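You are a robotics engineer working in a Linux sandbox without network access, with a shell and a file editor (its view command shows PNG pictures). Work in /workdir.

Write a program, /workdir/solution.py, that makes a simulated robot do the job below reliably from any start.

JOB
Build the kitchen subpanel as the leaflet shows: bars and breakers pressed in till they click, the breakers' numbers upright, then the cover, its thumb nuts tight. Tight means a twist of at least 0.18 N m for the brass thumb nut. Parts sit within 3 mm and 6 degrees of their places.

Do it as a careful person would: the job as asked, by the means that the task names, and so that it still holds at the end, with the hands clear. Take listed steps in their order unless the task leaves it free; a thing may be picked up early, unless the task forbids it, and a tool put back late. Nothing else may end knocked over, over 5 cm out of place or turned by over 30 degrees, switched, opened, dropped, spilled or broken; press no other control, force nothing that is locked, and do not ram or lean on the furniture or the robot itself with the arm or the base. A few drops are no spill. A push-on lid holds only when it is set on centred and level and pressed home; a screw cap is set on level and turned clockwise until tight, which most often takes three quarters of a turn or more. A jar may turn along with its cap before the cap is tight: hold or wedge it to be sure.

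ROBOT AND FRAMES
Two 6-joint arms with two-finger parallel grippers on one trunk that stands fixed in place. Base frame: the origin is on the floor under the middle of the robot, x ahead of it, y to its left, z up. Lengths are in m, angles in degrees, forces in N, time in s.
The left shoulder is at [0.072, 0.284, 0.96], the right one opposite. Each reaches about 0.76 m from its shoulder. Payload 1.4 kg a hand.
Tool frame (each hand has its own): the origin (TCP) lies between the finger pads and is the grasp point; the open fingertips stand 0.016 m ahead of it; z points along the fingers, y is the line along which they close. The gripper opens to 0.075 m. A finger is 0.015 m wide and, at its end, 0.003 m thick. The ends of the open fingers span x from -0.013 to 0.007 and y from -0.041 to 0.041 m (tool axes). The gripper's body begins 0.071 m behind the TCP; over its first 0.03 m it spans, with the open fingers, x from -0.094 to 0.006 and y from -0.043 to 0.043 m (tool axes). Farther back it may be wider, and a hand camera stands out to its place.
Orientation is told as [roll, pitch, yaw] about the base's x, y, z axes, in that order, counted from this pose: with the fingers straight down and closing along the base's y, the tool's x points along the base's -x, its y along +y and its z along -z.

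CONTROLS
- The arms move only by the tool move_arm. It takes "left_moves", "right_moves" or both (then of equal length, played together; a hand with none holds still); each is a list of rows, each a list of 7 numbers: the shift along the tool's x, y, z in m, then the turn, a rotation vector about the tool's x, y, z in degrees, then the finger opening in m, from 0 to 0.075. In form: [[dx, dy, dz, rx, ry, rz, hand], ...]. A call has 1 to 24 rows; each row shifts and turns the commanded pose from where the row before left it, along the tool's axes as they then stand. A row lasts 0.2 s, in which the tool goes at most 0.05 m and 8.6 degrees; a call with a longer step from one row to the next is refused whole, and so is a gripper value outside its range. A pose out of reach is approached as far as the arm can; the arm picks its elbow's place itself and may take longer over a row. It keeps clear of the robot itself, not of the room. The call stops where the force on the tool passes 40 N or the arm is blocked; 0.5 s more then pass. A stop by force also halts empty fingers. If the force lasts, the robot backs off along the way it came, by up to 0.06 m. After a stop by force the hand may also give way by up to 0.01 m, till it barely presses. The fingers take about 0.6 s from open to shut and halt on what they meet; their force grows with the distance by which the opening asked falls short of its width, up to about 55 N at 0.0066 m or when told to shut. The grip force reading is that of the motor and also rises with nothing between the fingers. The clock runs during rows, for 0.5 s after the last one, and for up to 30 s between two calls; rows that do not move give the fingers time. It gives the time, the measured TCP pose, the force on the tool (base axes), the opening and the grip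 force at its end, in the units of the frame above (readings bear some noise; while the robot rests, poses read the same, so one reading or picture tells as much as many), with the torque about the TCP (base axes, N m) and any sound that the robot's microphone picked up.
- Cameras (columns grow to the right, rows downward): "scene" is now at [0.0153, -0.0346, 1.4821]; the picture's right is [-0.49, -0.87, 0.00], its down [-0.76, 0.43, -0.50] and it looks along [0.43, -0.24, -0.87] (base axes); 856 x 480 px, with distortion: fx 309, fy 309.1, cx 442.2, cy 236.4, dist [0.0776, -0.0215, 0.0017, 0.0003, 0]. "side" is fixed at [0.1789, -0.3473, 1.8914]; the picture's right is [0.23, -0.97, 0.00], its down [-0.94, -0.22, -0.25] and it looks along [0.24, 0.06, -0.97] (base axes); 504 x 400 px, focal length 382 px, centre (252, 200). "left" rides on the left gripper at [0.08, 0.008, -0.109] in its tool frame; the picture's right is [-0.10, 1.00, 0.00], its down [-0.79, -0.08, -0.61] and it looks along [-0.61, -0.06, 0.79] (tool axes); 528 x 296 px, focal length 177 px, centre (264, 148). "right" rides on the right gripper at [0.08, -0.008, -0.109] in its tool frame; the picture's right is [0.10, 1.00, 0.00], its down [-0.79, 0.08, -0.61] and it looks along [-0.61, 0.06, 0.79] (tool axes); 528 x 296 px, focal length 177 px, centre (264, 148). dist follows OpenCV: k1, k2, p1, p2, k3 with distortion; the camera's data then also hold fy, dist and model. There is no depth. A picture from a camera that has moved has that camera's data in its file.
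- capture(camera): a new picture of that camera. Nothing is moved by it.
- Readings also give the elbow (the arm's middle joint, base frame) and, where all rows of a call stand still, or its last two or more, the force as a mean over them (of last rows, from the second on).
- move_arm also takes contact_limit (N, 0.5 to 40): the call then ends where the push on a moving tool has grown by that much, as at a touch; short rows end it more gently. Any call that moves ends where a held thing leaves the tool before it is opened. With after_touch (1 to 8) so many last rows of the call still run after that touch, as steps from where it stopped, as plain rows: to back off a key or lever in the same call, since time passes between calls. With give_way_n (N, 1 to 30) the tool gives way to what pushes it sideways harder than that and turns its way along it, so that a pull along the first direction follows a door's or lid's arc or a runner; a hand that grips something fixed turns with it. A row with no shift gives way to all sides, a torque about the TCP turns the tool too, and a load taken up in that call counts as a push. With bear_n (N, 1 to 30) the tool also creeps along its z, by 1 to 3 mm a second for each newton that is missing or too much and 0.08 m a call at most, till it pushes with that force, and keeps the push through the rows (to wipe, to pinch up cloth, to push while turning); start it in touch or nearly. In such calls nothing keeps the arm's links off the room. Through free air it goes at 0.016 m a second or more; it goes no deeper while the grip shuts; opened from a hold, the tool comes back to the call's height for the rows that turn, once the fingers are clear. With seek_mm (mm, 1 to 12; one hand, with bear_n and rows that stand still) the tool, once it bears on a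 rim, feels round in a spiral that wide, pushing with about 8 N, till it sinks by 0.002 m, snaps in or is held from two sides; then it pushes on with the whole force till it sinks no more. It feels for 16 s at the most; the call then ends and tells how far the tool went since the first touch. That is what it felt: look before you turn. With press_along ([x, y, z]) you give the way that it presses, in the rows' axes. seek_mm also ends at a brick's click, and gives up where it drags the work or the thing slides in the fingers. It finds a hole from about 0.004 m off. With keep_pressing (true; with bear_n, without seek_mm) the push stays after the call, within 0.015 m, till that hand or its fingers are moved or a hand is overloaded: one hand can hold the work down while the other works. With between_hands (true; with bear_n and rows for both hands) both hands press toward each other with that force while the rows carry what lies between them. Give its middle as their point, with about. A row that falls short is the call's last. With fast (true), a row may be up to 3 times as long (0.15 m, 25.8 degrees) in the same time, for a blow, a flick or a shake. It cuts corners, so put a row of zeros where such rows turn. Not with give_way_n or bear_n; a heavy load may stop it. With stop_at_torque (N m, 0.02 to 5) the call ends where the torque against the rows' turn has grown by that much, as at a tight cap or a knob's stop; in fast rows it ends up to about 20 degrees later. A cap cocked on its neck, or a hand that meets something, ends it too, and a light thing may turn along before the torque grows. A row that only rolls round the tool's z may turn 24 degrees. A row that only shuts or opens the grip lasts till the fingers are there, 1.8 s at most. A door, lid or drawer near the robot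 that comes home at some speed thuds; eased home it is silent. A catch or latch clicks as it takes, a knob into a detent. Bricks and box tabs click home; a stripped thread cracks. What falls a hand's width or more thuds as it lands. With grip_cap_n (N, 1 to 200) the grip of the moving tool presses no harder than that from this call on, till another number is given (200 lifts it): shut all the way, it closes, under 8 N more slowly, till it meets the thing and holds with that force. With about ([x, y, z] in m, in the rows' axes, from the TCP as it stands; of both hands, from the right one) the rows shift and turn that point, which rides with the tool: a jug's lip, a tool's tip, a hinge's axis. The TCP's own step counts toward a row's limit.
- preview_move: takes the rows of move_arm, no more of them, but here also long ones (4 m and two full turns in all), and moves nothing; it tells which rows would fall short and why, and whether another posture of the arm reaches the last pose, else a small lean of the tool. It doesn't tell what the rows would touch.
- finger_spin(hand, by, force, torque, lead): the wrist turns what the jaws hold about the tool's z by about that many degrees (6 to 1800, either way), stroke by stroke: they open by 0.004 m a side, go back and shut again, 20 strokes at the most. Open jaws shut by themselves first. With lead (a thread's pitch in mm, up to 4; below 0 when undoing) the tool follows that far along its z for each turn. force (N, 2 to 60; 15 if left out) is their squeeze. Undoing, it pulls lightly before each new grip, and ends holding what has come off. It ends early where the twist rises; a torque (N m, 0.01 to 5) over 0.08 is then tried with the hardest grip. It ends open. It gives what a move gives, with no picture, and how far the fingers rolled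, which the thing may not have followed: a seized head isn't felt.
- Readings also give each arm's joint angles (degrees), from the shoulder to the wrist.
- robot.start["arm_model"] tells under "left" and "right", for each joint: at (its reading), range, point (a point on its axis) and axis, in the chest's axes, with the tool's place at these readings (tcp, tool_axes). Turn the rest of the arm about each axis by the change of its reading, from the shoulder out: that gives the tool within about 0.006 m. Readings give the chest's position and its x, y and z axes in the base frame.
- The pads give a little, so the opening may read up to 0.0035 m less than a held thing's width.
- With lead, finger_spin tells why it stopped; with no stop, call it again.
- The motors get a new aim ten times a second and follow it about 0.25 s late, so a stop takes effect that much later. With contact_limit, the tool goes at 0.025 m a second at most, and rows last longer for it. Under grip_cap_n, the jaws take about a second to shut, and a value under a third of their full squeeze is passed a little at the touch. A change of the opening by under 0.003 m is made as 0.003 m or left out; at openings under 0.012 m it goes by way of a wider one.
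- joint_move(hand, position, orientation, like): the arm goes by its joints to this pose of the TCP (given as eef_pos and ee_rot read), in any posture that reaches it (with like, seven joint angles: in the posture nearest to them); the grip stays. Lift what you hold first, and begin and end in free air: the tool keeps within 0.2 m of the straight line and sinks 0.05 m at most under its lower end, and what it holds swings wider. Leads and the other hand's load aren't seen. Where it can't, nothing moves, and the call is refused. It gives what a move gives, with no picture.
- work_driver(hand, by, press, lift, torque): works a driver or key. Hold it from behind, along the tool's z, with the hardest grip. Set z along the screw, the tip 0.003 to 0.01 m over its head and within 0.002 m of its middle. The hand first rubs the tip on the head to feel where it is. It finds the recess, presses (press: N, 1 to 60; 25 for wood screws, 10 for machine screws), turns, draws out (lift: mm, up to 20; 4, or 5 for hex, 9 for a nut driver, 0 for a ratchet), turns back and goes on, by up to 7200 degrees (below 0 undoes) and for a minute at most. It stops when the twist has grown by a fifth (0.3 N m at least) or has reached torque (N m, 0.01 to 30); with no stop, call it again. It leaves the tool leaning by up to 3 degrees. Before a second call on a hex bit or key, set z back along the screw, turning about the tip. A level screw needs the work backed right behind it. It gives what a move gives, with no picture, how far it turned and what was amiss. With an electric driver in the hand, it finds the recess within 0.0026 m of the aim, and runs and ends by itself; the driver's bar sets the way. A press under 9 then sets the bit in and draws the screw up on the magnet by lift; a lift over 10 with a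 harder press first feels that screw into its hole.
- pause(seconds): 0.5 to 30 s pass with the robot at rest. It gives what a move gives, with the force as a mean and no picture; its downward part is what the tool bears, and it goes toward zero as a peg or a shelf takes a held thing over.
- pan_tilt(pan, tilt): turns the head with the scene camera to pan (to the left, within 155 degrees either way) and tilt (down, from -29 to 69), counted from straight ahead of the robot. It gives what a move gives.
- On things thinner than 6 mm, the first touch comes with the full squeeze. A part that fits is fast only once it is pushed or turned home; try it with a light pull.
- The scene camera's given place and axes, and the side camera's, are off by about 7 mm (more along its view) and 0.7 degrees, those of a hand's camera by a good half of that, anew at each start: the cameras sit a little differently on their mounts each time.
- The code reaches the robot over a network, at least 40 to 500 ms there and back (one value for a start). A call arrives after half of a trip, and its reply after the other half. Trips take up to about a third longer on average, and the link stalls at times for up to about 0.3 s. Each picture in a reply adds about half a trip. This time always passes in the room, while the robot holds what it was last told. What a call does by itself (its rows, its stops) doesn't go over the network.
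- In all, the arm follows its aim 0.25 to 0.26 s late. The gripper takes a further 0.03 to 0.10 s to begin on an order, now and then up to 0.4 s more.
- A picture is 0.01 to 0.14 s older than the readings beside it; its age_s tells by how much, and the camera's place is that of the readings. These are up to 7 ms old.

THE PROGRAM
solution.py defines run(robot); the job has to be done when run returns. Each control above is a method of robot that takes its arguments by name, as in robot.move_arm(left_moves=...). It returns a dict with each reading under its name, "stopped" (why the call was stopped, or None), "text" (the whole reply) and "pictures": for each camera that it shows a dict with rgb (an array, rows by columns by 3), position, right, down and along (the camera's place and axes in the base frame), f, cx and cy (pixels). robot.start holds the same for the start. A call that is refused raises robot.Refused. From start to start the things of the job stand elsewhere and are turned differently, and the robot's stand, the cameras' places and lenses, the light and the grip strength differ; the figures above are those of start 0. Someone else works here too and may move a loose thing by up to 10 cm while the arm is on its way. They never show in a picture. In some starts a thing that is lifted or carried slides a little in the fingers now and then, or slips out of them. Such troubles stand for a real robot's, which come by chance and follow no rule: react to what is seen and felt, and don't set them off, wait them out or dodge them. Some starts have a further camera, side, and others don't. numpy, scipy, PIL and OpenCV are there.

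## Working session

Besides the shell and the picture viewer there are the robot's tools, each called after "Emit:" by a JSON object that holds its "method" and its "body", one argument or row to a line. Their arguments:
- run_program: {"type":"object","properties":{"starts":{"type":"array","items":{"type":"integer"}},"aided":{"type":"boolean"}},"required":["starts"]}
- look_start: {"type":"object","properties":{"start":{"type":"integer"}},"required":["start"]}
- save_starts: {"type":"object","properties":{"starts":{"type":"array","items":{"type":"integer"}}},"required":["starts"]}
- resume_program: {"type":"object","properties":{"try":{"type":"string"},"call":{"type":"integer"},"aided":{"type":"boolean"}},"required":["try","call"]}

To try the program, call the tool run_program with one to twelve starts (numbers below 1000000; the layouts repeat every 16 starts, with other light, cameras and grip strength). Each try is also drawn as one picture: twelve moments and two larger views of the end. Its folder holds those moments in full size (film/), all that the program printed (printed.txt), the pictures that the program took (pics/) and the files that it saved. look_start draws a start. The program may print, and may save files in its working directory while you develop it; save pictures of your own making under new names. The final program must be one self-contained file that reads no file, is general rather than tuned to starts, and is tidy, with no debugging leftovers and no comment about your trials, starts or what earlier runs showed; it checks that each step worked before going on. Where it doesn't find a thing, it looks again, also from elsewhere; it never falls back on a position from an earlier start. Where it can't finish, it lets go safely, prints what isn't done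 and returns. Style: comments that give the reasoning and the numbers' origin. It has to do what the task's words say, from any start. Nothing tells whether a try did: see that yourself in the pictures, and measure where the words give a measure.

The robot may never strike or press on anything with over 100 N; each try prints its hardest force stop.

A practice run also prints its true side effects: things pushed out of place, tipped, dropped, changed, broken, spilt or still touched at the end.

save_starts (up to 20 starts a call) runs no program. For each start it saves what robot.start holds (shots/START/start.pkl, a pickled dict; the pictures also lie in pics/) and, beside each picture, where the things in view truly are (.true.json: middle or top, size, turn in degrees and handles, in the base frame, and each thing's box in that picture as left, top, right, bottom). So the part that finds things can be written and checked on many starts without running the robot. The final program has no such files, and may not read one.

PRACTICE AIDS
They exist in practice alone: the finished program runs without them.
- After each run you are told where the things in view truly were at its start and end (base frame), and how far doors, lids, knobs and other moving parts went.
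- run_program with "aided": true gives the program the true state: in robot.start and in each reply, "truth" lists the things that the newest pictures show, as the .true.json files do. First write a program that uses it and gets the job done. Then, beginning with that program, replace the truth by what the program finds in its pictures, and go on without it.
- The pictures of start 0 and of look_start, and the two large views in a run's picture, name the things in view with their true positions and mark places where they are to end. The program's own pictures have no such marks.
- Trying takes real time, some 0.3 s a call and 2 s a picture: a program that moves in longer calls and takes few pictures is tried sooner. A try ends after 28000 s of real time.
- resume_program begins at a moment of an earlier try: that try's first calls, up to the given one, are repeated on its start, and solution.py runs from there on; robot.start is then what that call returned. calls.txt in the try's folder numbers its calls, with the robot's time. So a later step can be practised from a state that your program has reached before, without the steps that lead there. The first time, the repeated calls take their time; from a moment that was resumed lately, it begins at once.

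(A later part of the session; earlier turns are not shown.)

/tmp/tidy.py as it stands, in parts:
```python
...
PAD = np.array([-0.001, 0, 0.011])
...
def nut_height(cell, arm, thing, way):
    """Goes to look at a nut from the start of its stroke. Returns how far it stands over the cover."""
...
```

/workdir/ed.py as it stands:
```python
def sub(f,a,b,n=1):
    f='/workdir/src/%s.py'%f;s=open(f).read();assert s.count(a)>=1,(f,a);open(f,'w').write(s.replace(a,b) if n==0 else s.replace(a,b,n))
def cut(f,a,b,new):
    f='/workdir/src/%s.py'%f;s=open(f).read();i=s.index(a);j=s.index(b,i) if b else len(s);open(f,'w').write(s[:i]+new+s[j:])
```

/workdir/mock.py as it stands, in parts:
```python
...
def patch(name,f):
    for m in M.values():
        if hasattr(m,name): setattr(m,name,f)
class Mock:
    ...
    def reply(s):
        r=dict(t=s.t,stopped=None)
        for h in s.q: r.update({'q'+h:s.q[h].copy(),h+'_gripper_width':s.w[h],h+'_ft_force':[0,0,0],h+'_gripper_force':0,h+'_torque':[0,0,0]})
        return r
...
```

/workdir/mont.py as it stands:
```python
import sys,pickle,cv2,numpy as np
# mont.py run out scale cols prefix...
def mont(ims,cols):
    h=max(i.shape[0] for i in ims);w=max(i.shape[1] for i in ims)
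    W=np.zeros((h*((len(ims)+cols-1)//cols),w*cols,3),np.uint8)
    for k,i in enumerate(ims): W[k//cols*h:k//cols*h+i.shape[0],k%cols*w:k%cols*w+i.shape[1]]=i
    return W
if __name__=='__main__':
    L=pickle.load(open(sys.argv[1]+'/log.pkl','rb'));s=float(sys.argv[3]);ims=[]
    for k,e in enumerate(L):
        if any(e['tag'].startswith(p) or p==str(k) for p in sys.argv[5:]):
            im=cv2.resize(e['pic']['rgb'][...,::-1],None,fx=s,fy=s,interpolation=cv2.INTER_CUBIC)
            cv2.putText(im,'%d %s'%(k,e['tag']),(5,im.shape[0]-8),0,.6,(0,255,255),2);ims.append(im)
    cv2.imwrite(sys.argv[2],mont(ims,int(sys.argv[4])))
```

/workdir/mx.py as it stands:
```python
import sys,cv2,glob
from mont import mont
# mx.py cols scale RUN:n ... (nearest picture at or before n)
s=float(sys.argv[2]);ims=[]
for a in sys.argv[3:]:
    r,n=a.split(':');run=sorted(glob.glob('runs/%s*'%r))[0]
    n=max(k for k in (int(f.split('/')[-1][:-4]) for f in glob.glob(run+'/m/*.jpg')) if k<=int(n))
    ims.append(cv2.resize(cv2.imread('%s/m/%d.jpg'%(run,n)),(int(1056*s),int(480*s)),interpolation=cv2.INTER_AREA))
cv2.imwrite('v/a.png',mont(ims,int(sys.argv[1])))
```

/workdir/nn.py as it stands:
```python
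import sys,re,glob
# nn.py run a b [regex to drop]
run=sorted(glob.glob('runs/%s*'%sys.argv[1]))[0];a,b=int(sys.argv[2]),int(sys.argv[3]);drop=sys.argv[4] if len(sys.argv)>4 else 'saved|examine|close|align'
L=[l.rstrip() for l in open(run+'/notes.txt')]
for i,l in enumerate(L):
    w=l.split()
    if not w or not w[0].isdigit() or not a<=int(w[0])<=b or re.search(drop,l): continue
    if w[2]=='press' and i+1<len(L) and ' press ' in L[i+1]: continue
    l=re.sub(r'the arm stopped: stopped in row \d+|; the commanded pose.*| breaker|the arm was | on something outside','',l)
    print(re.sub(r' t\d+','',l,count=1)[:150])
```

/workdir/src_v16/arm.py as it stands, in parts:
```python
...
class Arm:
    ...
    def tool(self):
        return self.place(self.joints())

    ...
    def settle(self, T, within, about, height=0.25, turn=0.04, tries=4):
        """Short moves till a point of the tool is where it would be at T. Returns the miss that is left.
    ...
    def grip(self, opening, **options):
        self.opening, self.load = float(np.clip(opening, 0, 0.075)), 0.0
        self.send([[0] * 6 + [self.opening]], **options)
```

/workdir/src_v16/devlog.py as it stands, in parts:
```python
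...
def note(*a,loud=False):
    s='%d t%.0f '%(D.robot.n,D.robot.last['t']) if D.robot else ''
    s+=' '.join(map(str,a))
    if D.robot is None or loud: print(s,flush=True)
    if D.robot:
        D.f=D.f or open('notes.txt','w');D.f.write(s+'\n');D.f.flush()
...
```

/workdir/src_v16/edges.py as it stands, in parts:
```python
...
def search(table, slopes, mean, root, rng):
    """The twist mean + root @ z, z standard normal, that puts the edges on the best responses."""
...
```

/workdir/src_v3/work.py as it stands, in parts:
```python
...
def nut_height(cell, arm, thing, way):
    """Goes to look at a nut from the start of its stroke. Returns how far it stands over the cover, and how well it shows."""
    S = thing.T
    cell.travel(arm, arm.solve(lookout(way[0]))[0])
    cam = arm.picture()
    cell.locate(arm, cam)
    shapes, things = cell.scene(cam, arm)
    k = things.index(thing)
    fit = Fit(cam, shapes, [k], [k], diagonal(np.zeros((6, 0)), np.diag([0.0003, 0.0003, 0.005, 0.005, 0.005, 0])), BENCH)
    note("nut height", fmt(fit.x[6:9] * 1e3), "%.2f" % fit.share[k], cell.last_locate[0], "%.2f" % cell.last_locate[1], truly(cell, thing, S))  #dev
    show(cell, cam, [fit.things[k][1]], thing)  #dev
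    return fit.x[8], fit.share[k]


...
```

View /workdir/v/a.png

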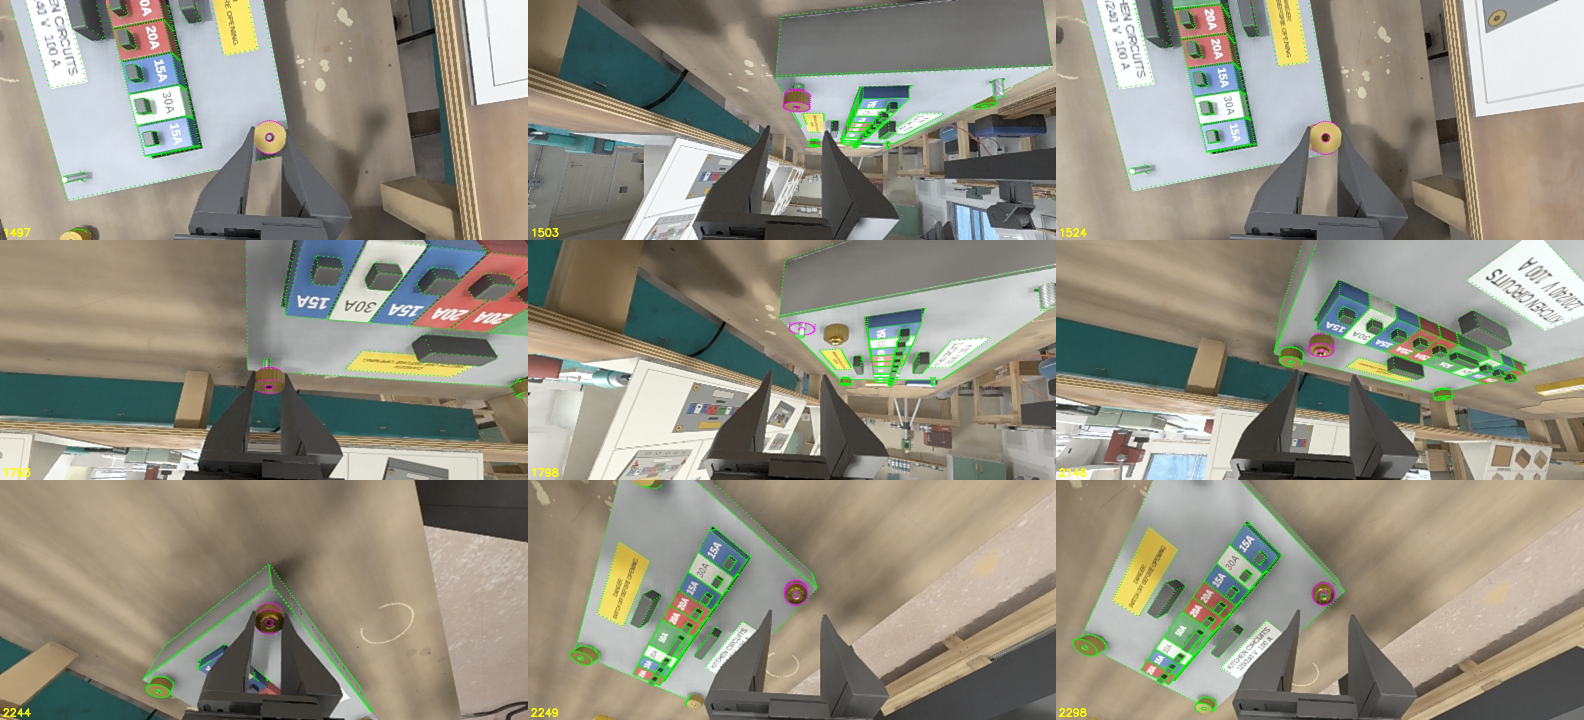

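```bash
cd /workdir && python - <<'E'
import glob,re,numpy as np
acc=[];first=[];H=[];hi=[]
for f in glob.glob('runs/049*/notes.txt')+glob.glob('runs/050*/notes.txt')+glob.glob('runs/047*/notes.txt'):
    L=open(f).read().split('\n');last=None;new=False
    for l in L:
        m=re.search(r'felt \(.*\) (\S+) (\S+) elev (\d+)',l)
        if m:
            last=tuple(map(float,m.groups()));new=True
            if m.group(2)=='inf': first.append(last[0])
            if last[0]>5 and '164' not in f: hi.append((f[5:17],l.split()[0],last))
        m=re.search(r'nut height \[(\S+) (\S+) (\S+)\] (\S+)',l)
        if m:
            H.append((float(m.group(3)),float(m.group(4)),new,f[5:17],l.split()[0]))
            if new: acc.append(last[0]);new=False
print('accepted felt',np.sort(acc).round(1)[[0,1,2,3,-8,-7,-6,-5,-4,-3,-2,-1]],len(acc));print('first',np.sort(first).round(1)[[0,1,2,3,4]],hi)
print('before',sorted(h for h in H if h[2])[:7],sorted(h[0] for h in H if h[2])[-3:]);print('share',sorted((h[1],h[0],h[3],h[4]) for h in H)[:7])
E
grep -E "^(2165|2146|2139) " runs/050_start170/notes.txt | cut -c1-200; python nn.py 050_start170 1760 1793 'saved' | cut -c1-150; python mx.py 2 0.7 050_start170:2165 050_start170:2146
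```

```text
accepted felt [-11.2 -11.2 -11.2 -10.8  -7.6  -7.2  -7.   -6.2  -5.6  -5.6  -5.4  -2.4] 102
first [-8.3 -5.2 -4.5 -4.1 -3.6] [('050_start170', '1778', (15.5, 17.1, 30.0))]
before [(-9.4, 0.26, True, '050_start170', '1798'), (-1.3, 0.73, True, '050_start170', '2249'), (1.7, 0.68, True, '050_start169', '2010'), (1.9, 0.82, True, '049_start153', '1828'), (3.4, 0.84, True, '049_start157', '1829'), (4.0, 0.65, True, '047_start133', '1739'), (4.2, 0.71, True, '050_start161', '1862')] [7.2, 7.2, 7.6]
share [(0.26, -9.4, '050_start170', '1798'), (0.31, 7.6, '050_start165', '1332'), (0.48, 2.2, '047_start130', '1230'), (0.51, 0.0, '049_start155', '1598'), (0.51, 0.3, '050_start166', '1624'), (0.51, 0.5, '047_start143', '1143'), (0.53, 1.6, '049_start157', '2019')]
2139 t3718 review 3 9.00 []
2139 t3718 find thumb nut True 4 [48 -110 57 -4 5 -27]
2146 t3733 grope thumb nut 1.27 True [49 -109 60 -1 -0 -162] 
2165 t3763 examine thumb nut [1.41 1.44 1.50 1.52] [0.69 0.68 0.49 0.33] [495] 0 True [2 -1 0 0 0 0] lead 0.17
2165 t3763 close  0 0.00 [0.0 0.0 0.0] [-0.0 0.4 -0.7]
1763 watch [-1.2 -0.2 -0.7 -2.3 1.1 -0.6] held 0.80 [-0.9 -0.1 0.1 -0.0 3.7 0.0]  666 0.84
1768 watch [1.2 -1.0 3.1 -2.3 0.5 -1.7] held 0.78 [-0.8 -0.0 0.0 -0.0 3.6 0.0]  577 0.84
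1773 watch [-2.5 -0.3 -7.1 -2.1 1.6 -1.5] held 0.73 [-0.7 -0.1 0.1 -0.0 3.5 0.0]  646 0.84
1778 down [2.2 0.4 1.2 -2.1 1.0 -0.8] [4.3 0.8 2.5 -2.1 0.9 -0.5] [12.0 1.9 23.9 -1.8 -1.6 -0.6]
1778 felt (1, -2) 15.5 17.1 elev 30
1785 watch [-0.9 -0.3 -4.8 0.6 0.1 -0.5] held 0.73 [-0.8 -0.0 0.0 -0.0 3.7 0.0]  698 0.84
1788 watch [-0.9 -0.1 -1.4 0.7 0.3 -0.8] held 0.80 [-0.9 -0.0 0.0 -0.0 3.5 0.0]  691 0.85
1792 down [-0.1 0.5 5.1 0.9 0.1 -0.9] [-0.2 0.1 5.1 0.8 0.1 -0.9] [0.1 0.6 6.0 0.9 0.3 -0.8]
1792 felt (1, 2) -2.4 -17.4 elev 30
1793 watch [-0.8 2.2 7.0 0.8 0.1 -0.9] held 0.75 [-0.8 -0.1 0.1 -0.0 3.7 0.0]  702 0.83
```

View /workdir/v/a.png

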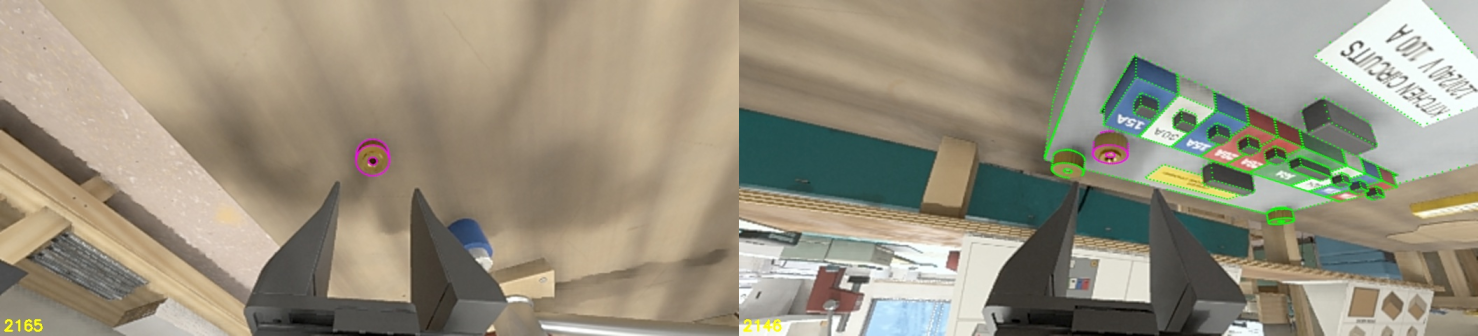

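```bash
cd /workdir; ls; grep -n "^def \|^[A-Z_]* = " src/work.py
```

```text
__pycache__
ba0.py
barrel.py
boxfits.pkl
boxfits2.pkl
boxfits3.pkl
brel.py
brkviews.pkl
build.py
cfg.json
cl.py
data
dev.py
drs.py
e42.py
e43.py
e44.py
e45.py
e46.py
e47.py
e48.py
e49.py
e50.py
e51.py
e52.py
e53.py
e54.py
e55.py
e56.py
e57.py
e58.py
e59.py
e60.py
e61.py
e62.py
e63.py
e64.py
e65.py
e66.py
ed.py
ev.py
exs.py
fin.py
fitbox.py
fitbrk.py
h1.npy
h2.npy
heard.py
heldset.py
lab9.py
mkclose.py
mkdata.py
mkheld.py
mkheld2.py
mkheld3.py
mkheld4.py
mkw.py
mm.py
mock.py
mont.py
mounts.pkl
mx.py
nn.py
nuterr.py
nuts.py
o1
o1.txt
o2
o2.txt
oor.py
pics
pl.py
pops.py
prs.py
prstat.py
q1.py
q2.py
q3.py
q4.py
q5.py
runs
seatst.py
shots
slips.py
sol_drag.py
sol_main.py
sol_nut.py
sol_nut2.py
sol_press.py
sol_t.py
solution.py
spr.py
src
src_v1
src_v10
src_v11
src_v12
src_v13
src_v14
src_v15
src_v15b
src_v16
src_v2
src_v3
src_v4
src_v5
src_v6
src_v7
src_v8
src_v9
src_v9b
st.py
st2.py
start0
stops.py
swing.py
t1.py
t10.py
t2.py
t20.py
t21.py
t22.py
t23.py
t24.py
t25.py
t3.py
t30.py
t31.py
t32.py
t33.py
t4.py
t5.py
t6.py
t7.py
t8.py
t9.py
t_kin.py
task.py
task2.py
task3.py
tclose.py
tcov.py
tdet.py
tdet8.py
tex.py
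tfar.py
tft.py
theld.py
theld4.py
tin.py
top.py
tplan.py
tplan2.py
tpress.py
tr.py
tres.py
tri.pkl
trk.py
tstroke.py
tw.py
tw2.py
up.py
v
vdet.py
zoom.py
4:def widest(cell, thing, tools, width, most=0.02):
11:def approach(cell, thing, T, width, opening):
20:def look_closely(cell, arm, thing):
60:def moved(A, B):
65:def take(cell, arm, thing, g):
110:def drag(cell, thing, after, start, end):
139:def watch(cell, arm, T):
151:def align(cell, arm, T, height, within, turn=0.03, tries=5):
163:def carry(cell, arm, poses, fees, entry, height):
186:def touch_down(cell, arm, T, force):
197:def let_go(cell, arm, T):
206:def put_down(cell, arm, T):
230:def sweep(cell, arm, rake, thing, shove):
262:def fingertips(cell, thing, S):
292:def force_home(cell, arm, thing, S, tip, joints):
314:def press(cell, thing, S):
365:def stand_up(cell, arm, S):
380:def fit_bar(cell, arm, thing, S):
403:def slip_between(cell, arm, S, side):
423:def fit_breaker(cell, arm, thing, S):
460:def fit_cover(cell, arm, thing, S):
485:def check_cover(cell, thing, S):
503:def best_stroke(cell, thing, S):
519:def nut_height(cell, arm, thing, way):
533:def stroke(arm, thing, way, squeeze, twist, turning):
556:def tighten(cell, thing, S):
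580:def fit_nut(cell, arm, thing, S):
605:METHODS = dict(bar=(fit_bar, press), breaker=(fit_breaker, press), cover=(fit_cover, check_cover), nut=(fit_nut, tighten))
608:def transfer(cell, thing, steps, finish):
627:def by_pull(cell, thing, without=(), most=np.inf):
635:def clear_for(cell, thing, other, spared):
641:def by_rake(cell, thing, spared):
652:def next_move(cell, things, goals, finish=None, spared=()):
677:def choose(cell, name, S):
696:TROUBLES = (Setback, ValueError, IndexError, TypeError)
698:PATIENCE = 10000
701:def recover(cell):
716:def on_seat(thing, S, slack=1.0):
727:def open_seats(cell):
732:def mend(cell, near):
752:def search_anew(cell, name):
764:def install(cell, name, S):
813:def begin(cell):
825:def stand_down(cell):
833:def run(robot):
```

```bash
cd /workdir; cat ed.py; a=$(grep -n "^def best_stroke" src/work.py | cut -d: -f1); b=$(grep -n "^def transfer" src/work.py | cut -d: -f1); sed -n "$((a-12)),$((b))p" src/work.py
```

```text
def sub(f,a,b,n=1):
    f='/workdir/src/%s.py'%f;s=open(f).read();assert s.count(a)>=1,(f,a);open(f,'w').write(s.replace(a,b) if n==0 else s.replace(a,b,n))
def cut(f,a,b,new):
    f='/workdir/src/%s.py'%f;s=open(f).read();i=s.index(a);j=s.index(b,i) if b else len(s);open(f,'w').write(s[:i]+new+s[j:])
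            shapes, things = cell.scene(cam, arm)
            k, tracked = things.index(thing), [n for n, t in enumerate(things) if t in (None, thing) or t.home]
            fit = Fit(cam, shapes, tracked, [k], diagonal(loose(0.003, 0.5), planar(S, 0.002, rad(1), rad(2))), BENCH)
            if fit.share[k] > 0.4:
                misses.append(np.linalg.norm(offset(S, fit.things[k][1], (-0.03, y, 0))[:3]))
            note("cover", fmt(six(inv(S) @ fit.things[k][1])), fmt(fit.share[[0, k]], 2), fmt(np.array(misses) * 1e3), truly(cell, thing, S))  #dev
            show(cell, cam, [fit.things[k][1]], thing)  #dev
    # Its holes' play makes up to 2 mm of that; on a stud's tip it would be 16 mm high.
    thing.T = S if np.mean(misses or 1) < 0.004 else None
    return thing.T is not None


def best_stroke(cell, thing, S):
    """The arm and the tool poses of the longest clockwise stroke round a stud, the hand leaning about its closing axis."""
    grasps = thing.kind.tools[thing.kind.final & (thing.kind.tools[:, 1, 1] > 0)]
    tools = up(S, 0.002) @ pose(R=rot(2, -rad(np.arange(0, 360, 5)))) @ grasps[:, None]
    flat, solids, options = tools.reshape(-1, 4, 4), cell.solids(thing), []
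    gap = np.minimum(hand_gap(flat, 0.026, solids), hand_gap(flat, 0.044, solids))
    for arm in cell.arms:
        joints, spare = arm.solve(flat)
        cost = np.where((gap > 0.003) & (spare > 0.016), strain(joints, spare, 1.5), np.inf).reshape(len(grasps), -1)
        for row, way in zip(np.tile(cost, 2), np.tile(tools, (1, 2, 1, 1))):
            for first in np.nonzero(np.isinf(row[:-1]) & np.isfinite(row[1:]))[0][:2] + 1:
                count = np.isinf(np.r_[row[first:], np.inf]).argmax()
                options.append((count - row[first:first + count].mean(), arm, way[first:first + count]))
    return max(options, key=lambda option: option[0], default=(0, None, None))[1:]


def nut_height(cell, arm, thing, way):
    """Goes to look at a nut from the start of its stroke. Returns how far it stands over the cover."""
    S = thing.T
    cell.travel(arm, arm.solve(lookout(way[0]))[0])
    cam = arm.picture()
    cell.locate(arm, cam)
    shapes, things = cell.scene(cam, arm)
    k = things.index(thing)
    fit = Fit(cam, shapes, [k], [k], diagonal(np.zeros((6, 0)), np.diag([0.0003, 0.0003, 0.005, 0.005, 0.005, 0])), BENCH)
    note("nut height", fmt(fit.x[6:9] * 1e3), "%.2f" % fit.share[k], cell.last_locate[0], "%.2f" % cell.last_locate[1], truly(cell, thing, S))  #dev
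    show(cell, cam, [fit.things[k][1]], thing)  #dev
    return fit.x[8]


def stroke(arm, thing, way, squeeze, twist, turning):
    """Grips a nut and turns it along the way till the twist grows by so much. Returns whether it did."""
    arm.grip(0, grip_cap_n=squeeze)
    if not 0.021 < arm.width < 0.028:
        arm.grip(0.044, grip_cap_n=200)
        thing.T, thing.turned = None, 0
        raise Setback("no nut between the fingers")
    start, tight = arm.tool(), False
    try:
        arm.follow(arm.solve(way[1:])[0], touch=True, turning=turning, stop_at_torque=twist)
    except Stopped as stop:
        tight = "torque" in str(stop)
        if not tight:
            raise
    finally:
        note("stroke", squeeze, tight, "w %.1f f %.0f" % (arm.width * 1e3, arm.reply[arm.hand + "_gripper_force"]), "tz %.2f" % arm.reply[arm.hand + "_torque"][2], fmt(six(inv(way[-1]) @ arm.tool())), arm.reply.get("heard"))  #dev
        k = np.linalg.norm(way - arm.tool(), axis=(1, 2)).argmin()
        thing.turned += 5 * k
        arm.grip(0.044, grip_cap_n=200)
    arm.follow(arm.solve(way[k::-1])[0])
    return tight


def tighten(cell, thing, S):
    """Runs a nut down its stud and tightens it. Returns whether it is tight on the cover."""
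    arm, way = best_stroke(cell, thing, S)
    if arm is None:
        return False
    arm.grip(0.044)
    thing.T = S
    before = nut_height(cell, arm, thing, way)
    arm.settle(up(way[0], 0.025), 0.003, PAD, tries=2)
    arm.line(up(way[0], THREAD * max(1 - thing.turned / 360 / TURNS, 0)), speed=0.06)
    most, firm, done = thing.turned + 360 * (TURNS + 3), False, False
    while not done and thing.turned < most:
        here = up(way, THREAD * max(1 - thing.turned / 360 / TURNS, 0))
        # Squeezed with 25 N the pads slip at about 0.35 N m, which spares the thread when the nut comes home at speed.
        # Then the full grip and a slow turn have to meet 0.3 N m at once: well over the 0.18 asked for.
        tight = stroke(arm, thing, here[:6], 200, 0.3, 8) if firm else stroke(arm, thing, here, 25, 0.2, 37)
        done, firm = firm and tight, tight
    note("turned", thing.turned, done)  #dev
    arm.line(up(arm.tool(), 0.025))
    # A nut that binds early stands high. The height seen is off by up to 3 mm, but by the same before and after.
    after = nut_height(cell, arm, thing, way)
    return done and (thing.turned > 180 * TURNS or after < 0.0025 or before - after > 0.003)


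def fit_nut(cell, arm, thing, S):
    """The nut takes its stud from 2.5 mm off, but along the line of sight a picture of it is out by up to 6 mm.

    So it is first set on the stud's tip with its hole well aside, and then at one spot after another till it sinks lower."""
    end = carry(cell, arm, *goals_for(cell, thing.name, S), 0.03)
    depth, sight = (STUD_TIP - RIM - 2) / 1000 - THREAD, (end @ cell.grasp @ arm.mount - end)[:3, 3]
    along, steep = sight * (1, 1, 0) / np.linalg.norm(sight[:2]), sight[2] ** 2 / (sight @ sight)
    tip, error = -np.inf, 0.0
    for spot in ((0, 5), (0, 0), (2, 0), (-2, 0), (1, -2), (1, 2), (4.5, 0), (-4, 0), (0, 0)):
        aim = pose(np.array(spot) / 1000 @ (along, np.cross(along, (0, 0, 1))) + (0, 0, error)) @ end
        align(cell, arm, up(aim, depth), 0.008, 0.001, 0.01, 3)
        felt = touch_down(cell, arm, aim, 1.0)[2] - depth
        # Two touches are compared by the joints alone, since each picture shifts the heights a little.
        height = apply(forward(arm.hand, arm.read), PAD)[2]
        note("felt", spot, "%.1f %.1f" % (felt * 1e3, (height - tip) * 1e3), "elev %.0f" % np.degrees(np.arcsin(steep ** .5)))  #dev
        if height > tip:
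            tip, error = height, np.clip(error + felt, -0.004, 0.003) * steep
        # One that is lower may also have slipped down beside the stud, 11 mm off or more.
        elif height < tip - 0.0045 and np.linalg.norm(watch(cell, arm, end)[0][:2]) < 0.007:
            return let_go(cell, arm, end)
        arm.line(up(arm.tool(), 0.008 + tip - height), speed=0.04)
    raise Setback("the nut doesn't find its stud")


# For each sort of part: how it is brought onto its seat, and how it is made fast there.
METHODS = dict(bar=(fit_bar, press), breaker=(fit_breaker, press), cover=(fit_cover, check_cover), nut=(fit_nut, tighten))


def transfer(cell, thing, steps, finish):
```

```bash
cd /workdir; sed -n 694,870p src/work.py; grep -n "nut_height" mock.py; grep -n "self.force\b\|self.sides\|self.weight" src/*.py; grep -n -A22 "def settle" src/arm.py; nproc; for d in runs/04[6-9]_start* runs/050_start*; do echo $d $(stat -c %y $d/calls.txt | cut -c9-16) $(ls -tr --time-style=+%H:%M -l $d/pics | sed -n '2p;$p' | awk '{print $6}') $(tail -1 $d/calls.txt | cut -c1-30); done
```

```text
# A fit or a plan that comes out empty or singular is a setback like any other.
TROUBLES = (Setback, ValueError, IndexError, TypeError)
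# The job takes about an hour; after this many seconds it is given up.
PATIENCE = 10000


def recover(cell):
    """Frees the hand after a setback: what it has lost is looked for, and what it holds is put back."""
    arm, thing, cell.arm.load = cell.arm, cell.held, 0.0
    arm.relax()
    where = arm.tool()
    with contextlib.suppress(Stopped):
        arm.line(up(where, 0.04), speed=0.06)
    if thing and arm.width < 0.005:
        cell.held = None
        look_again(cell, arm, thing, where[:3, 3])
    elif thing:
        arm.load = arm.width
        put_down(cell, arm, cell.origin)


def on_seat(thing, S, slack=1.0):
    """Whether a thing stands on the seat S, or up its stud, give or take what a picture from afar leaves open.

    A bar or breaker may be off along its length, with one end on the rim: from there it can be drawn in."""
    miss = min((offset(S, T) for T in thing.T @ thing.kind.turns), key=lambda miss: np.linalg.norm(miss[3:]))
    allowed, long = np.array([0.005, 0.005, 0.009, 0.15, 0.15, 0.2]), thing.kind.size[:2].argmax()
    if thing.name.endswith(("bar", "breaker")):
        allowed[[long, 4 - long]] = 0.028, 0.28
    return np.linalg.norm(miss / allowed) < slack


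def open_seats(cell):
    """The leaflet's parts that are not fitted, each with its seat."""
    return [(name, cell.box @ S) for name, S in LEAFLET if not any(t.home and np.allclose(t.T, cell.box @ S) for t in cell.things)]


def mend(cell, near):
    """A latch has let go since the work at this place began: presses the likeliest part again."""
    # The part that has just clicked is less likely than its neighbours, and so is one that has been pressed in vain.
    doubts = np.array([(np.linalg.norm(t.T[:3, 3] - near) or 0.045) + 0.08 * t.pressed for t in cell.clicked])
    if doubts.min() > 0.125:
        # All parts round there have borne the full push again: the latch has closed by itself, unheard.
        cell.robot.latched = len(cell.clicked)
        note("WRITTEN OFF")  #dev
        return
    thing = cell.clicked[doubts.argmin()]
    S, thing.pressed = thing.T, thing.pressed + 1
    note("MEND", thing.name, fmt(S[:2, 3] * 1e3, 0))  #dev
    try:
        press(cell, thing, S)
    finally:
        # One that has jumped off its seat is fitted anew; one that merely doesn't show is taken to be there still.
        thing.home = thing.T is None or on_seat(thing, S)
        thing.T = S if thing.home else thing.T


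def search_anew(cell, name):
    """Forgets what is known of the loose parts of this name, and looks for them. One that doesn't show keeps its last place."""
    things = [t for t in cell.things if t.name == name and not t.home]
    known, cell.phantoms = [t.T for t in things], []
    for t in things:
        t.T, t.mishaps, t.strayed = None, 0.0, True
    survey(cell)
    for t, T in zip(things, known):
        if t.T is None and T is not None and all(o.T is None or np.linalg.norm((o.T - T)[:3, 3]) > 0.02 for o in things):
            t.T = T


def install(cell, name, S):
    """Brings a part of this name to its seat S and makes it fast, deciding anew after every move. Returns whether that worked."""
    troubled, done, vain, searches, seats = False, False, 0, 0, len(open_seats(cell))
    for thing in cell.things:
        thing.pressed = 0
    for _ in range(50):
        try:
            if troubled:
                recover(cell)
            troubled = False
            save(cell, name)  #dev
            # The cover would hide a part that has come loose.
            if cell.robot.latched < len(cell.clicked) and (done or name == "cover"):
                mend(cell, S[:3, 3])
                continue
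            if done or len(open_seats(cell)) > seats:
                return True
            things = [t for t in cell.things if t.name == name and not t.home and t.T is not None]
            thing = next((t for t in things if on_seat(t, S, 2.5)), None)
            # A part that is askew, or has been pressed thrice in vain, is set in afresh if it can be. A nut is never pulled at.
            fresh = not thing or "nut" not in name and (vain > 2 or not on_seat(thing, S))
            cell.daring = 0.001 * min(max(searches, vain - 3), 4)
            if move := fresh and choose(cell, name, S):
                vain = 0
                move()
            elif thing:
                vain += 1
                done = METHODS[name.split()[-1]][1](cell, thing, S)
                if done:
                    thing.T, thing.home = S, True
                    cell.robot.latched = min(cell.robot.latched, len(cell.clicked))
                    continue
                note("NOT FAST", name)  #dev
                if thing.T is None:
                    look_again(cell, cell.arm, thing, S[:3, 3])
            elif (searches := searches + 1) < 5:
                note("NO MOVE", name, len(things))  #dev
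                search_anew(cell, name)
            if searches == 5 or vain > 14 or cell.arm.reply["t"] > PATIENCE:
                break
        except (TypeError, ValueError, IndexError, AttributeError, KeyError, NameError, StopIteration):  #dev
            note("CRASH", name, crashed(), loud=True); troubled = True  #dev
        except (*TROUBLES, cell.robot.Refused) as setback:
            note("SETBACK", name, setback)  #dev
            print(f"Setback with the {name}: {str(setback).split(';')[0]}")
            troubled = True
    return False


def begin(cell):
    """Finds the box, calibrates both arms on it and finds the parts. Returns whether that worked."""
    for _ in range(3):
        with contextlib.suppress(*TROUBLES, cell.robot.Refused):
            cell.things = [Thing(name) for name in TELLTALE for part, _ in LEAFLET if part == name]
            if (cam := find_box(cell)) is not None:
                survey(cell, sum((cell.calibrate(arm) for arm in cell.arms), [cam]))
                return True
        note("BEGIN AGAIN", loud=True)  #dev
    return False


def stand_down(cell):
    """Puts down what a hand may still hold, and takes both hands away."""
    for step in (recover, recover, recover, *[functools.partial(Cell.park, arm=arm) for arm in cell.arms * 2]):
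        if cell.held or step is not recover:
            with contextlib.suppress(*TROUBLES, cell.robot.Refused):
                step(cell)


def run(robot):
    cv2.setNumThreads(1)
    cell = Cell(robot)
    # A few rounds to spare, for parts that come loose again.
    for _ in range(len(LEAFLET) + 8 if begin(cell) else 0):
        if not open_seats(cell) or not install(cell, *open_seats(cell)[0]):
            break
    stand_down(cell)
    left = [name for name, _ in (LEAFLET if cell.box is None else open_seats(cell))]
    left += ["a bar or breaker has come loose"] * (cell.robot.latched < len(cell.clicked))
    print("Not done: " + ", ".join(left) if left else "The subpanel is built.")
36:patch('hand_view',lambda *a:[]);patch('glance',lambda *a:None);patch('survey',lambda *a:None);patch('nut_height',lambda *a:0.)
src/arm.py:57:        self.force = np.array(reply.get(self.hand + "_mean force", reply[self.hand + "_ft_force"]))
src/edges.py:43:            self.paints, self.sides = np.array(paints).T, np.stack(sides, 1)
src/edges.py:145:                self.miss, self.weight = b - J @ x, w
186:    def settle(self, T, within, about, height=0.25, turn=0.04, tries=4):
187-        """Short moves till a point of the tool is where it would be at T. Returns the miss that is left.
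188-
189-        Joint 2 has by far the most friction, so a miss along its arc counts only by the factor height, a turn by turn."""
190-        J, weights = jacobian(self.hand, self.joints(), about), np.diag([1, 1, height, turn, turn, turn])
191-        weights[:2, 2] = -J[:2, 1] / J[2, 1]
192-        if tries and np.linalg.norm(weights @ offset(self.tool(), T, about)) > 0.008:
193-            self.line(T)
194-        miss, self.wound = weights @ offset(self.tool(), T, about), np.zeros(6)
195-        for _ in range(tries):
196-            if np.linalg.norm(miss) < within:
197-                break
198-            before, expected = miss, self.nudge(weights @ J, miss)
199-            miss = weights @ offset(self.tool(), T, about)
200-            if (before - miss) @ expected > 0.35 * expected @ expected:
201-                self.wound = np.zeros(6)
202-            elif (np.abs(self.wound) > 2 * friction(self.read) + rad(0.3)).any():
203-                # More than friction holds the arm back: it touches something.
204-                self.aim = self.aim + self.wound
205-                self.relax()
206-                break
207-        return np.linalg.norm(miss)
208-
2
runs/046_start1 01 00:00 00:00 00:00 49 68.9 s move_arm
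runs/047_start128 01 00:00 00:00 00:00 1306 2906.7 s move_arm
runs/047_start129 01 00:00 00:00 00:00 1811 3670.8 s move_arm
runs/047_start130 01 00:00 00:00 00:00 1650 3572.6 s move_arm
runs/047_start131 01 00:00 00:00 00:00 2126 3533.8 s move_arm
runs/047_start133 01 00:00 00:00 00:00 1946 3983.8 s move_arm
runs/047_start134 01 00:00 00:00 00:00 1654 3470.4 s move_arm
runs/047_start135 01 00:00 00:00 00:00 1367 2475.8 s move_arm
runs/047_start136 01 00:00 00:00 00:00 1470 4887.3 s move_arm
runs/047_start140 01 00:00 00:00 00:00 1585 3015.2 s move_arm
runs/047_start142 01 00:00 00:00 00:00 1850 3968.2 s move_arm
runs/047_start143 01 00:00 00:00 00:00 1546 3229.8 s move_arm
runs/048_start128 01 00:00 00:00 00:00 401 779.1 s move_arm
runs/048_start136 01 00:00 00:00 00:00 435 961.5 s move_arm
runs/049_start144 01 00:00 00:00 00:00 1809 3696.6 s move_arm
runs/049_start146 01 00:00 00:00 00:00 1590 3004.8 s move_arm
runs/049_start147 01 00:00 00:00 00:00 2011 5499.0 s pan_tilt
runs/049_start148 01 00:00 00:00 00:00 1681 3236.3 s move_arm
runs/049_start151 01 00:00 00:00 00:00 1769 3719.3 s move_arm
runs/049_start152 01 00:00 00:00 00:00 2403 5247.8 s move_arm
runs/049_start153 01 00:00 00:00 00:00 2004 4577.8 s move_arm
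runs/049_start154 01 00:00 00:00 00:00 2161 3904.1 s move_arm
runs/049_start155 01 00:00 00:00 00:00 1901 3560.1 s move_arm
runs/049_start157 01 00:00 00:00 00:00 2021 3853.7 s move_arm
runs/049_start158 01 00:00 00:00 00:00 1711 2999.7 s move_arm
runs/050_start161 01 00:00 00:00 00:00 1931 3951.0 s move_arm
runs/050_start162 01 00:00 00:00 00:00 1631 2983.6 s move_arm
runs/050_start163 01 00:00 00:00 00:00 2090 4005.2 s move_arm
runs/050_start164 01 00:00 00:00 00:00 2832 4681.8 s move_arm
runs/050_start165 01 00:00 00:00 00:00 1841 3676.0 s move_arm
runs/050_start166 01 00:00 00:00 00:00 1883 3772.1 s move_arm
runs/050_start167 01 00:00 00:00 00:00 1754 3392.3 s move_arm
runs/050_start168 01 00:00 00:00 00:00 2300 4932.4 s move_arm
runs/050_start169 01 00:00 00:00 00:00 2239 4235.6 s move_arm
runs/050_start170 01 00:00 00:00 00:00 2320 4022.2 s move_arm
runs/050_start171 01 00:00 00:00 00:00 2191 4745.3 s move_arm
```

```bash
cd /workdir; cat > e67.py <<'EOF'
from ed import *
sub('work','Returns how far it stands over the cover."""','Returns how far it stands over the cover, and the share of its outline that shows."""')
sub('work','    return fit.x[8]\n','    return fit.x[8], fit.share[k]\n')
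cut('work','def stroke(arm','    start, tight = arm.tool(), False','''def grip_nut(arm, T, squeeze):
    """Shuts the fingers on a nut's rim from the tool pose T. Returns whether they have it."""
    for _ in range(2):
        arm.grip(0, grip_cap_n=squeeze)
        if 0.021 < arm.width < 0.028:
            return True
        # Friction may have held the hand short of the nut.
        arm.grip(0.044, grip_cap_n=200)
        arm.settle(T, 0.001, PAD, height=1)
    return False


def stroke(arm, thing, way, twist, turning):
    """Turns the nut in the fingers along the way till the twist grows by so much, and goes back open. Returns whether it did."""
''')
sub('work','    start, tight = arm.tool(), False','    tight = False')
sub('work','note("stroke", squeeze, tight,','note("stroke", twist, tight,')
sub('work','    before = nut_height(','    before, _ = nut_height(')
sub('work','''        tight = stroke(arm, thing, here[:6], 200, 0.3, 8) if firm else stroke(arm, thing, here, 25, 0.2, 37)
''','''        if not grip_nut(arm, here[0], 200 if firm else 25):
            break
        tight = stroke(arm, thing, here[:6], 0.3, 8) if firm else stroke(arm, thing, here, 0.2, 37)
''')
sub('work','''    after = nut_height(cell, arm, thing, way)
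''','''    after, share = nut_height(cell, arm, thing, way)
    if not done and (share < 0.4 or after < -0.004):
        # Neither felt nor seen on its stud: it has to be looked for.
        thing.T, thing.turned = None, 0
''')
sub('work','''        if height > tip:
            tip, error''','''        # A touch far over the stud's tip is the arm springing back, and tells nothing.
        if height > tip and felt < 0.009:
            tip, error''')
sub('work','elif height < tip - 0.0045 and np.linalg','elif height < tip - 0.0045 and felt < -0.0035 and np.linalg')
sub('work','0.008 + tip - height), speed','0.008 + max(tip - height, 0)), speed')
sub('work','PATIENCE = 10000','PATIENCE = 6000')
s=open('mock.py').read().replace("patch('nut_height',lambda *a:0.)","patch('nut_height',lambda *a:(0.,1.))");open('mock.py','w').write(s)
EOF
python e67.py && python build.py /tmp/tidy.py; grep -n "\.force\b\|\.sides\|\.weight\b" src/*.py; sed -n 55,58p src/arm.py; sed -n 30,44p src/edges.py; sed -n 143,146p src/edges.py; (timeout 70 python mock.py 13:17 3 2>&1 | tail -8)
```

```text
2954 lines
unused ['run'] attrs never read {'weight', 'force', 'sides'} dev attrs []
src/arm.py:57:        self.force = np.array(reply.get(self.hand + "_mean force", reply[self.hand + "_ft_force"]))
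src/edges.py:43:            self.paints, self.sides = np.array(paints).T, np.stack(sides, 1)
src/edges.py:145:                self.miss, self.weight = b - J @ x, w
src/lab.py:29:    print(tag,six(inv(ref)@a.tool()@ref_in(a)) ,'F',a.force,'w %.1f g %.0f'%(a.width*1e3,r[h+'_gripper_force']),extra or '')
src/lab.py:49:    print(tag,'t%.0f'%r['t'],fmt(six(inv(ref)@a.tool()@ref_in(a))),'F',fmt(a.force),'w %.1f g %.0f'%(a.width*1e3,r[h+'_gripper_force']),extra(r) or '',flush=True)
        self.play = np.clip(self.play + read - self.read, -SLACK, SLACK)
        self.read, self.reply, self.width = read, reply, reply[self.hand + "_gripper_width"]
        self.force = np.array(reply.get(self.hand + "_mean force", reply[self.hand + "_ft_force"]))

        rays = X[ok] - eye
        reach = np.linalg.norm(rays, axis=1)
        ok[ok] = cast(eye, rays / reach[:, None], things, bench)[0] > reach - 0.0008
        self.cam, self.things = cam, things
        self.P, self.Q, self.uv, self.which, self.owner = P[ok], Q[ok], uv[ok], which[ok], owner[ok]
        self.tangent = t[ok] / length[ok, None]
        self.normal = self.tangent[:, ::-1] * (-1, 1)
        self.count = len(self.uv)
        if self.count:
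            sides, paints = [], []
            for s in (-0.6, 0.6):
                _, paint, up, _ = cast(eye, cam.rays(self.uv + s * self.normal), things, bench)
                sides.append(lit(paint, up)), paints.append(paint)
            self.paints, self.sides = np.array(paints).T, np.stack(sides, 1)
            # Light changes a face's brightness by a third or so, its hue hardly: trust the hue part of a contrast more.
                    x = root @ np.linalg.solve(H, A.T @ (w * b))
                self.x, self.spread, self.count, self.edges = x, root @ np.linalg.solve(H, root.T), e.count, e
                self.miss, self.weight = b - J @ x, w
                hit = clear * (np.abs(self.miss) < 1)
3 calls 677 t 1309 cpu 19
```

```bash
cd /workdir; cat > e68.py <<'EOF'
from ed import *
sub('arm','''        self.force = np.array(reply.get(self.hand + "_mean force", reply[self.hand + "_ft_force"]))\n''','''        self.force = np.array(reply.get(self.hand + "_mean force", reply[self.hand + "_ft_force"]))  #dev\n''')
sub('edges','self.miss, self.weight = b - J @ x, w','self.miss = b - J @ x')
sub('edges','self.paints, self.sides = np.array(paints).T, np.stack(sides, 1)','self.paints = np.array(paints).T')
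sub('work','PATIENCE = 6000','PATIENCE = 10000')
EOF
python e68.py; grep -n "\.sides\|\.weight\b" src/*.py dev.py mock.py; python build.py /tmp/tidy.py; cat build.py; grep -n "time\b\|LIMIT" dev.py src/*.py | grep -v "#.*time" | head; sed -n 1,40p /tmp/tidy.py; sed -n 44,52p src/edges.py; grep -n "#dev\|note(\|show(\|truth" /tmp/tidy.py
```

```text
dev.py:20:def good(f): return (np.abs(f.miss)<1)&(f.weight>.15)
2953 lines
unused ['run'] attrs never read set() dev attrs []
"""Builds the single-file solution from src/.  build.py [out] [minutes: keeps the logging]"""
import re,sys,dis,builtins,types
ORDER='kin cam shapes edges hand parts arm room grips colours cell search plan work'.split()
dev=len(sys.argv)>2
out=[open('src/head.txt').read().rstrip()]
for m in ORDER[:10]+['devlog','tap']*dev+ORDER[10:]:
    L=[l for l in open(f'src/{m}.py').read().split('\n') if (dev or not l.endswith('#dev')) and not re.match(r'from (%s|devlog) import \*'%'|'.join(ORDER),l)]
    out.append('\n'.join(L).strip('\n'))
s=out[0]+'\n'+'\n\n\n'.join(out[1:])+'\n'
if dev: s+='''

import sys,types,traceback
sys.modules['work']=types.ModuleType('work');sys.modules['work'].__dict__.update(globals())
for _c in (Cell,Thing,Arm,Listener,Kind,Shape,Camera): _c.__module__='work'
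_run=run
def run(robot):
    D.robot=robot=Tap(robot);robot.limit=%s*60
    try: _run(robot);note('end',loud=True)
    except TimeoutError: note('TIME',loud=True)
    except Exception: note(traceback.format_exc()[-600:],loud=True)
'''%sys.argv[2]
open(sys.argv[1] if len(sys.argv)>1 else 'solution.py','w').write(s);code=compile(s,'s','exec');print(len(s.split('\n')),'lines')
G={'__name__':'sol'};exec(code,G);used=set();attrs=set();stored=set()
def walk(c):
    for i in dis.get_instructions(c):
        if i.opname in('LOAD_GLOBAL','LOAD_NAME'):
            used.add(i.argval)
            if i.argval not in G and not hasattr(builtins,i.argval) and i.opname=='LOAD_GLOBAL': print('UNDEFINED',i.argval,c.co_name)
        if i.opname in('LOAD_ATTR','LOAD_METHOD'): attrs.add(i.argval)
        if i.opname=='STORE_ATTR': stored.add(i.argval)
    for k in c.co_consts:
        if isinstance(k,types.CodeType): walk(k)
walk(code)
if not dev: print('unused',[k for k in G if k not in used and not k.startswith('__')],'attrs never read',stored-attrs,'dev attrs',[a for a in attrs if a.startswith('last_')])
dev.py:1:import sys,pickle,time
src/devlog.py:3:import os,time,resource
src/devlog.py:34:    os.makedirs('c',exist_ok=True);pickle.dump(C,open('c/%d.cell'%D.robot.n,'wb'));note('saved',name,'cpu %.0f rss %d'%(time.process_time(),resource.getrusage(0).ru_maxrss/1024))
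src/tap.py:2:import pickle,zlib,time
src/tap.py:6:        s.r=r;s.start=r.start;s.Refused=r.Refused;s.last=r.start;s.f=open('log.pk','wb');s.tag='';s.truth=None;s.n=0;s.t0=time.time();s.limit=1e9;s.slim={k:v for k,v in r.start.items() if k not in('pictures','truth')}
src/tap.py:11:            if time.time()-s.t0>s.limit: raise TimeoutError('wall limit')
"""Builds the kitchen subpanel as the leaflet shows.

The arms are soft and read some millimetres off, so nothing is done by their readings alone. Block models of the box and
the parts are found in the pictures by their colours and fitted to their edges. The box anchors the map of the bench and
corrects the hand cameras' poses, and through them the arms'.

For each of the leaflet's seats in turn, a planner chooses arm and grasp. Where no grasp suits both the bench and the
seat, the part is set down and taken anew; where it is out of reach, it is dragged or raked nearer. After every move the
next one is decided afresh from the map, which also deals with parts that slip or that someone moves.

Each step is checked: bars and breakers by their look and their click, the cover by its look, the nuts by their twist.

The sections, in order: kinematics, cameras, shapes, edge fits, the gripper's look, the parts' models, moving an arm,
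keeping clear, grasps, colours, the map, searching, planning, and the steps of the job.
"""
import contextlib
import functools

import numpy as np
import cv2
import scipy.linalg
from scipy.spatial.transform import Rotation

rad = np.radians


def rot(axis, angle):
    """Rotation matrix (or a stack of them) about axis 0, 1 or 2."""
    angle = np.asarray(angle, float)
    R = np.zeros(angle.shape + (3, 3))
    i, j = (axis + 1) % 3, (axis + 2) % 3
    R[..., axis, axis] = 1
    R[..., i, i] = R[..., j, j] = np.cos(angle)
    R[..., j, i] = np.sin(angle)
    R[..., i, j] = -np.sin(angle)
    return R


def pose(p=(0, 0, 0), R=None):
    p = np.asarray(p, float)
            # Light changes a face's brightness by a third or so, its hue hardly: trust the hue part of a contrast more.
            contrast = sides[1] - sides[0]
            grey = contrast.mean(1, keepdims=True)
            doubt = 0.3 * np.hypot(sides[0].mean(1), sides[1].mean(1))[:, None]
            trust = grey ** 2 / (grey ** 2 + doubt ** 2)
            expected = 2.5 * (contrast - grey) + grey * trust
            size = np.linalg.norm(expected, axis=1, keepdims=True) + 1e-6
            self.expected, self.sure = expected / size, (size ** 2 / (size ** 2 + 15 ** 2))[:, 0]
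            self.sure[(self.paints == PAINTS.index("nut")).any(1)] = 0
653:        """Takes a camera pose seen in a picture as the truth for the moves close by."""
```

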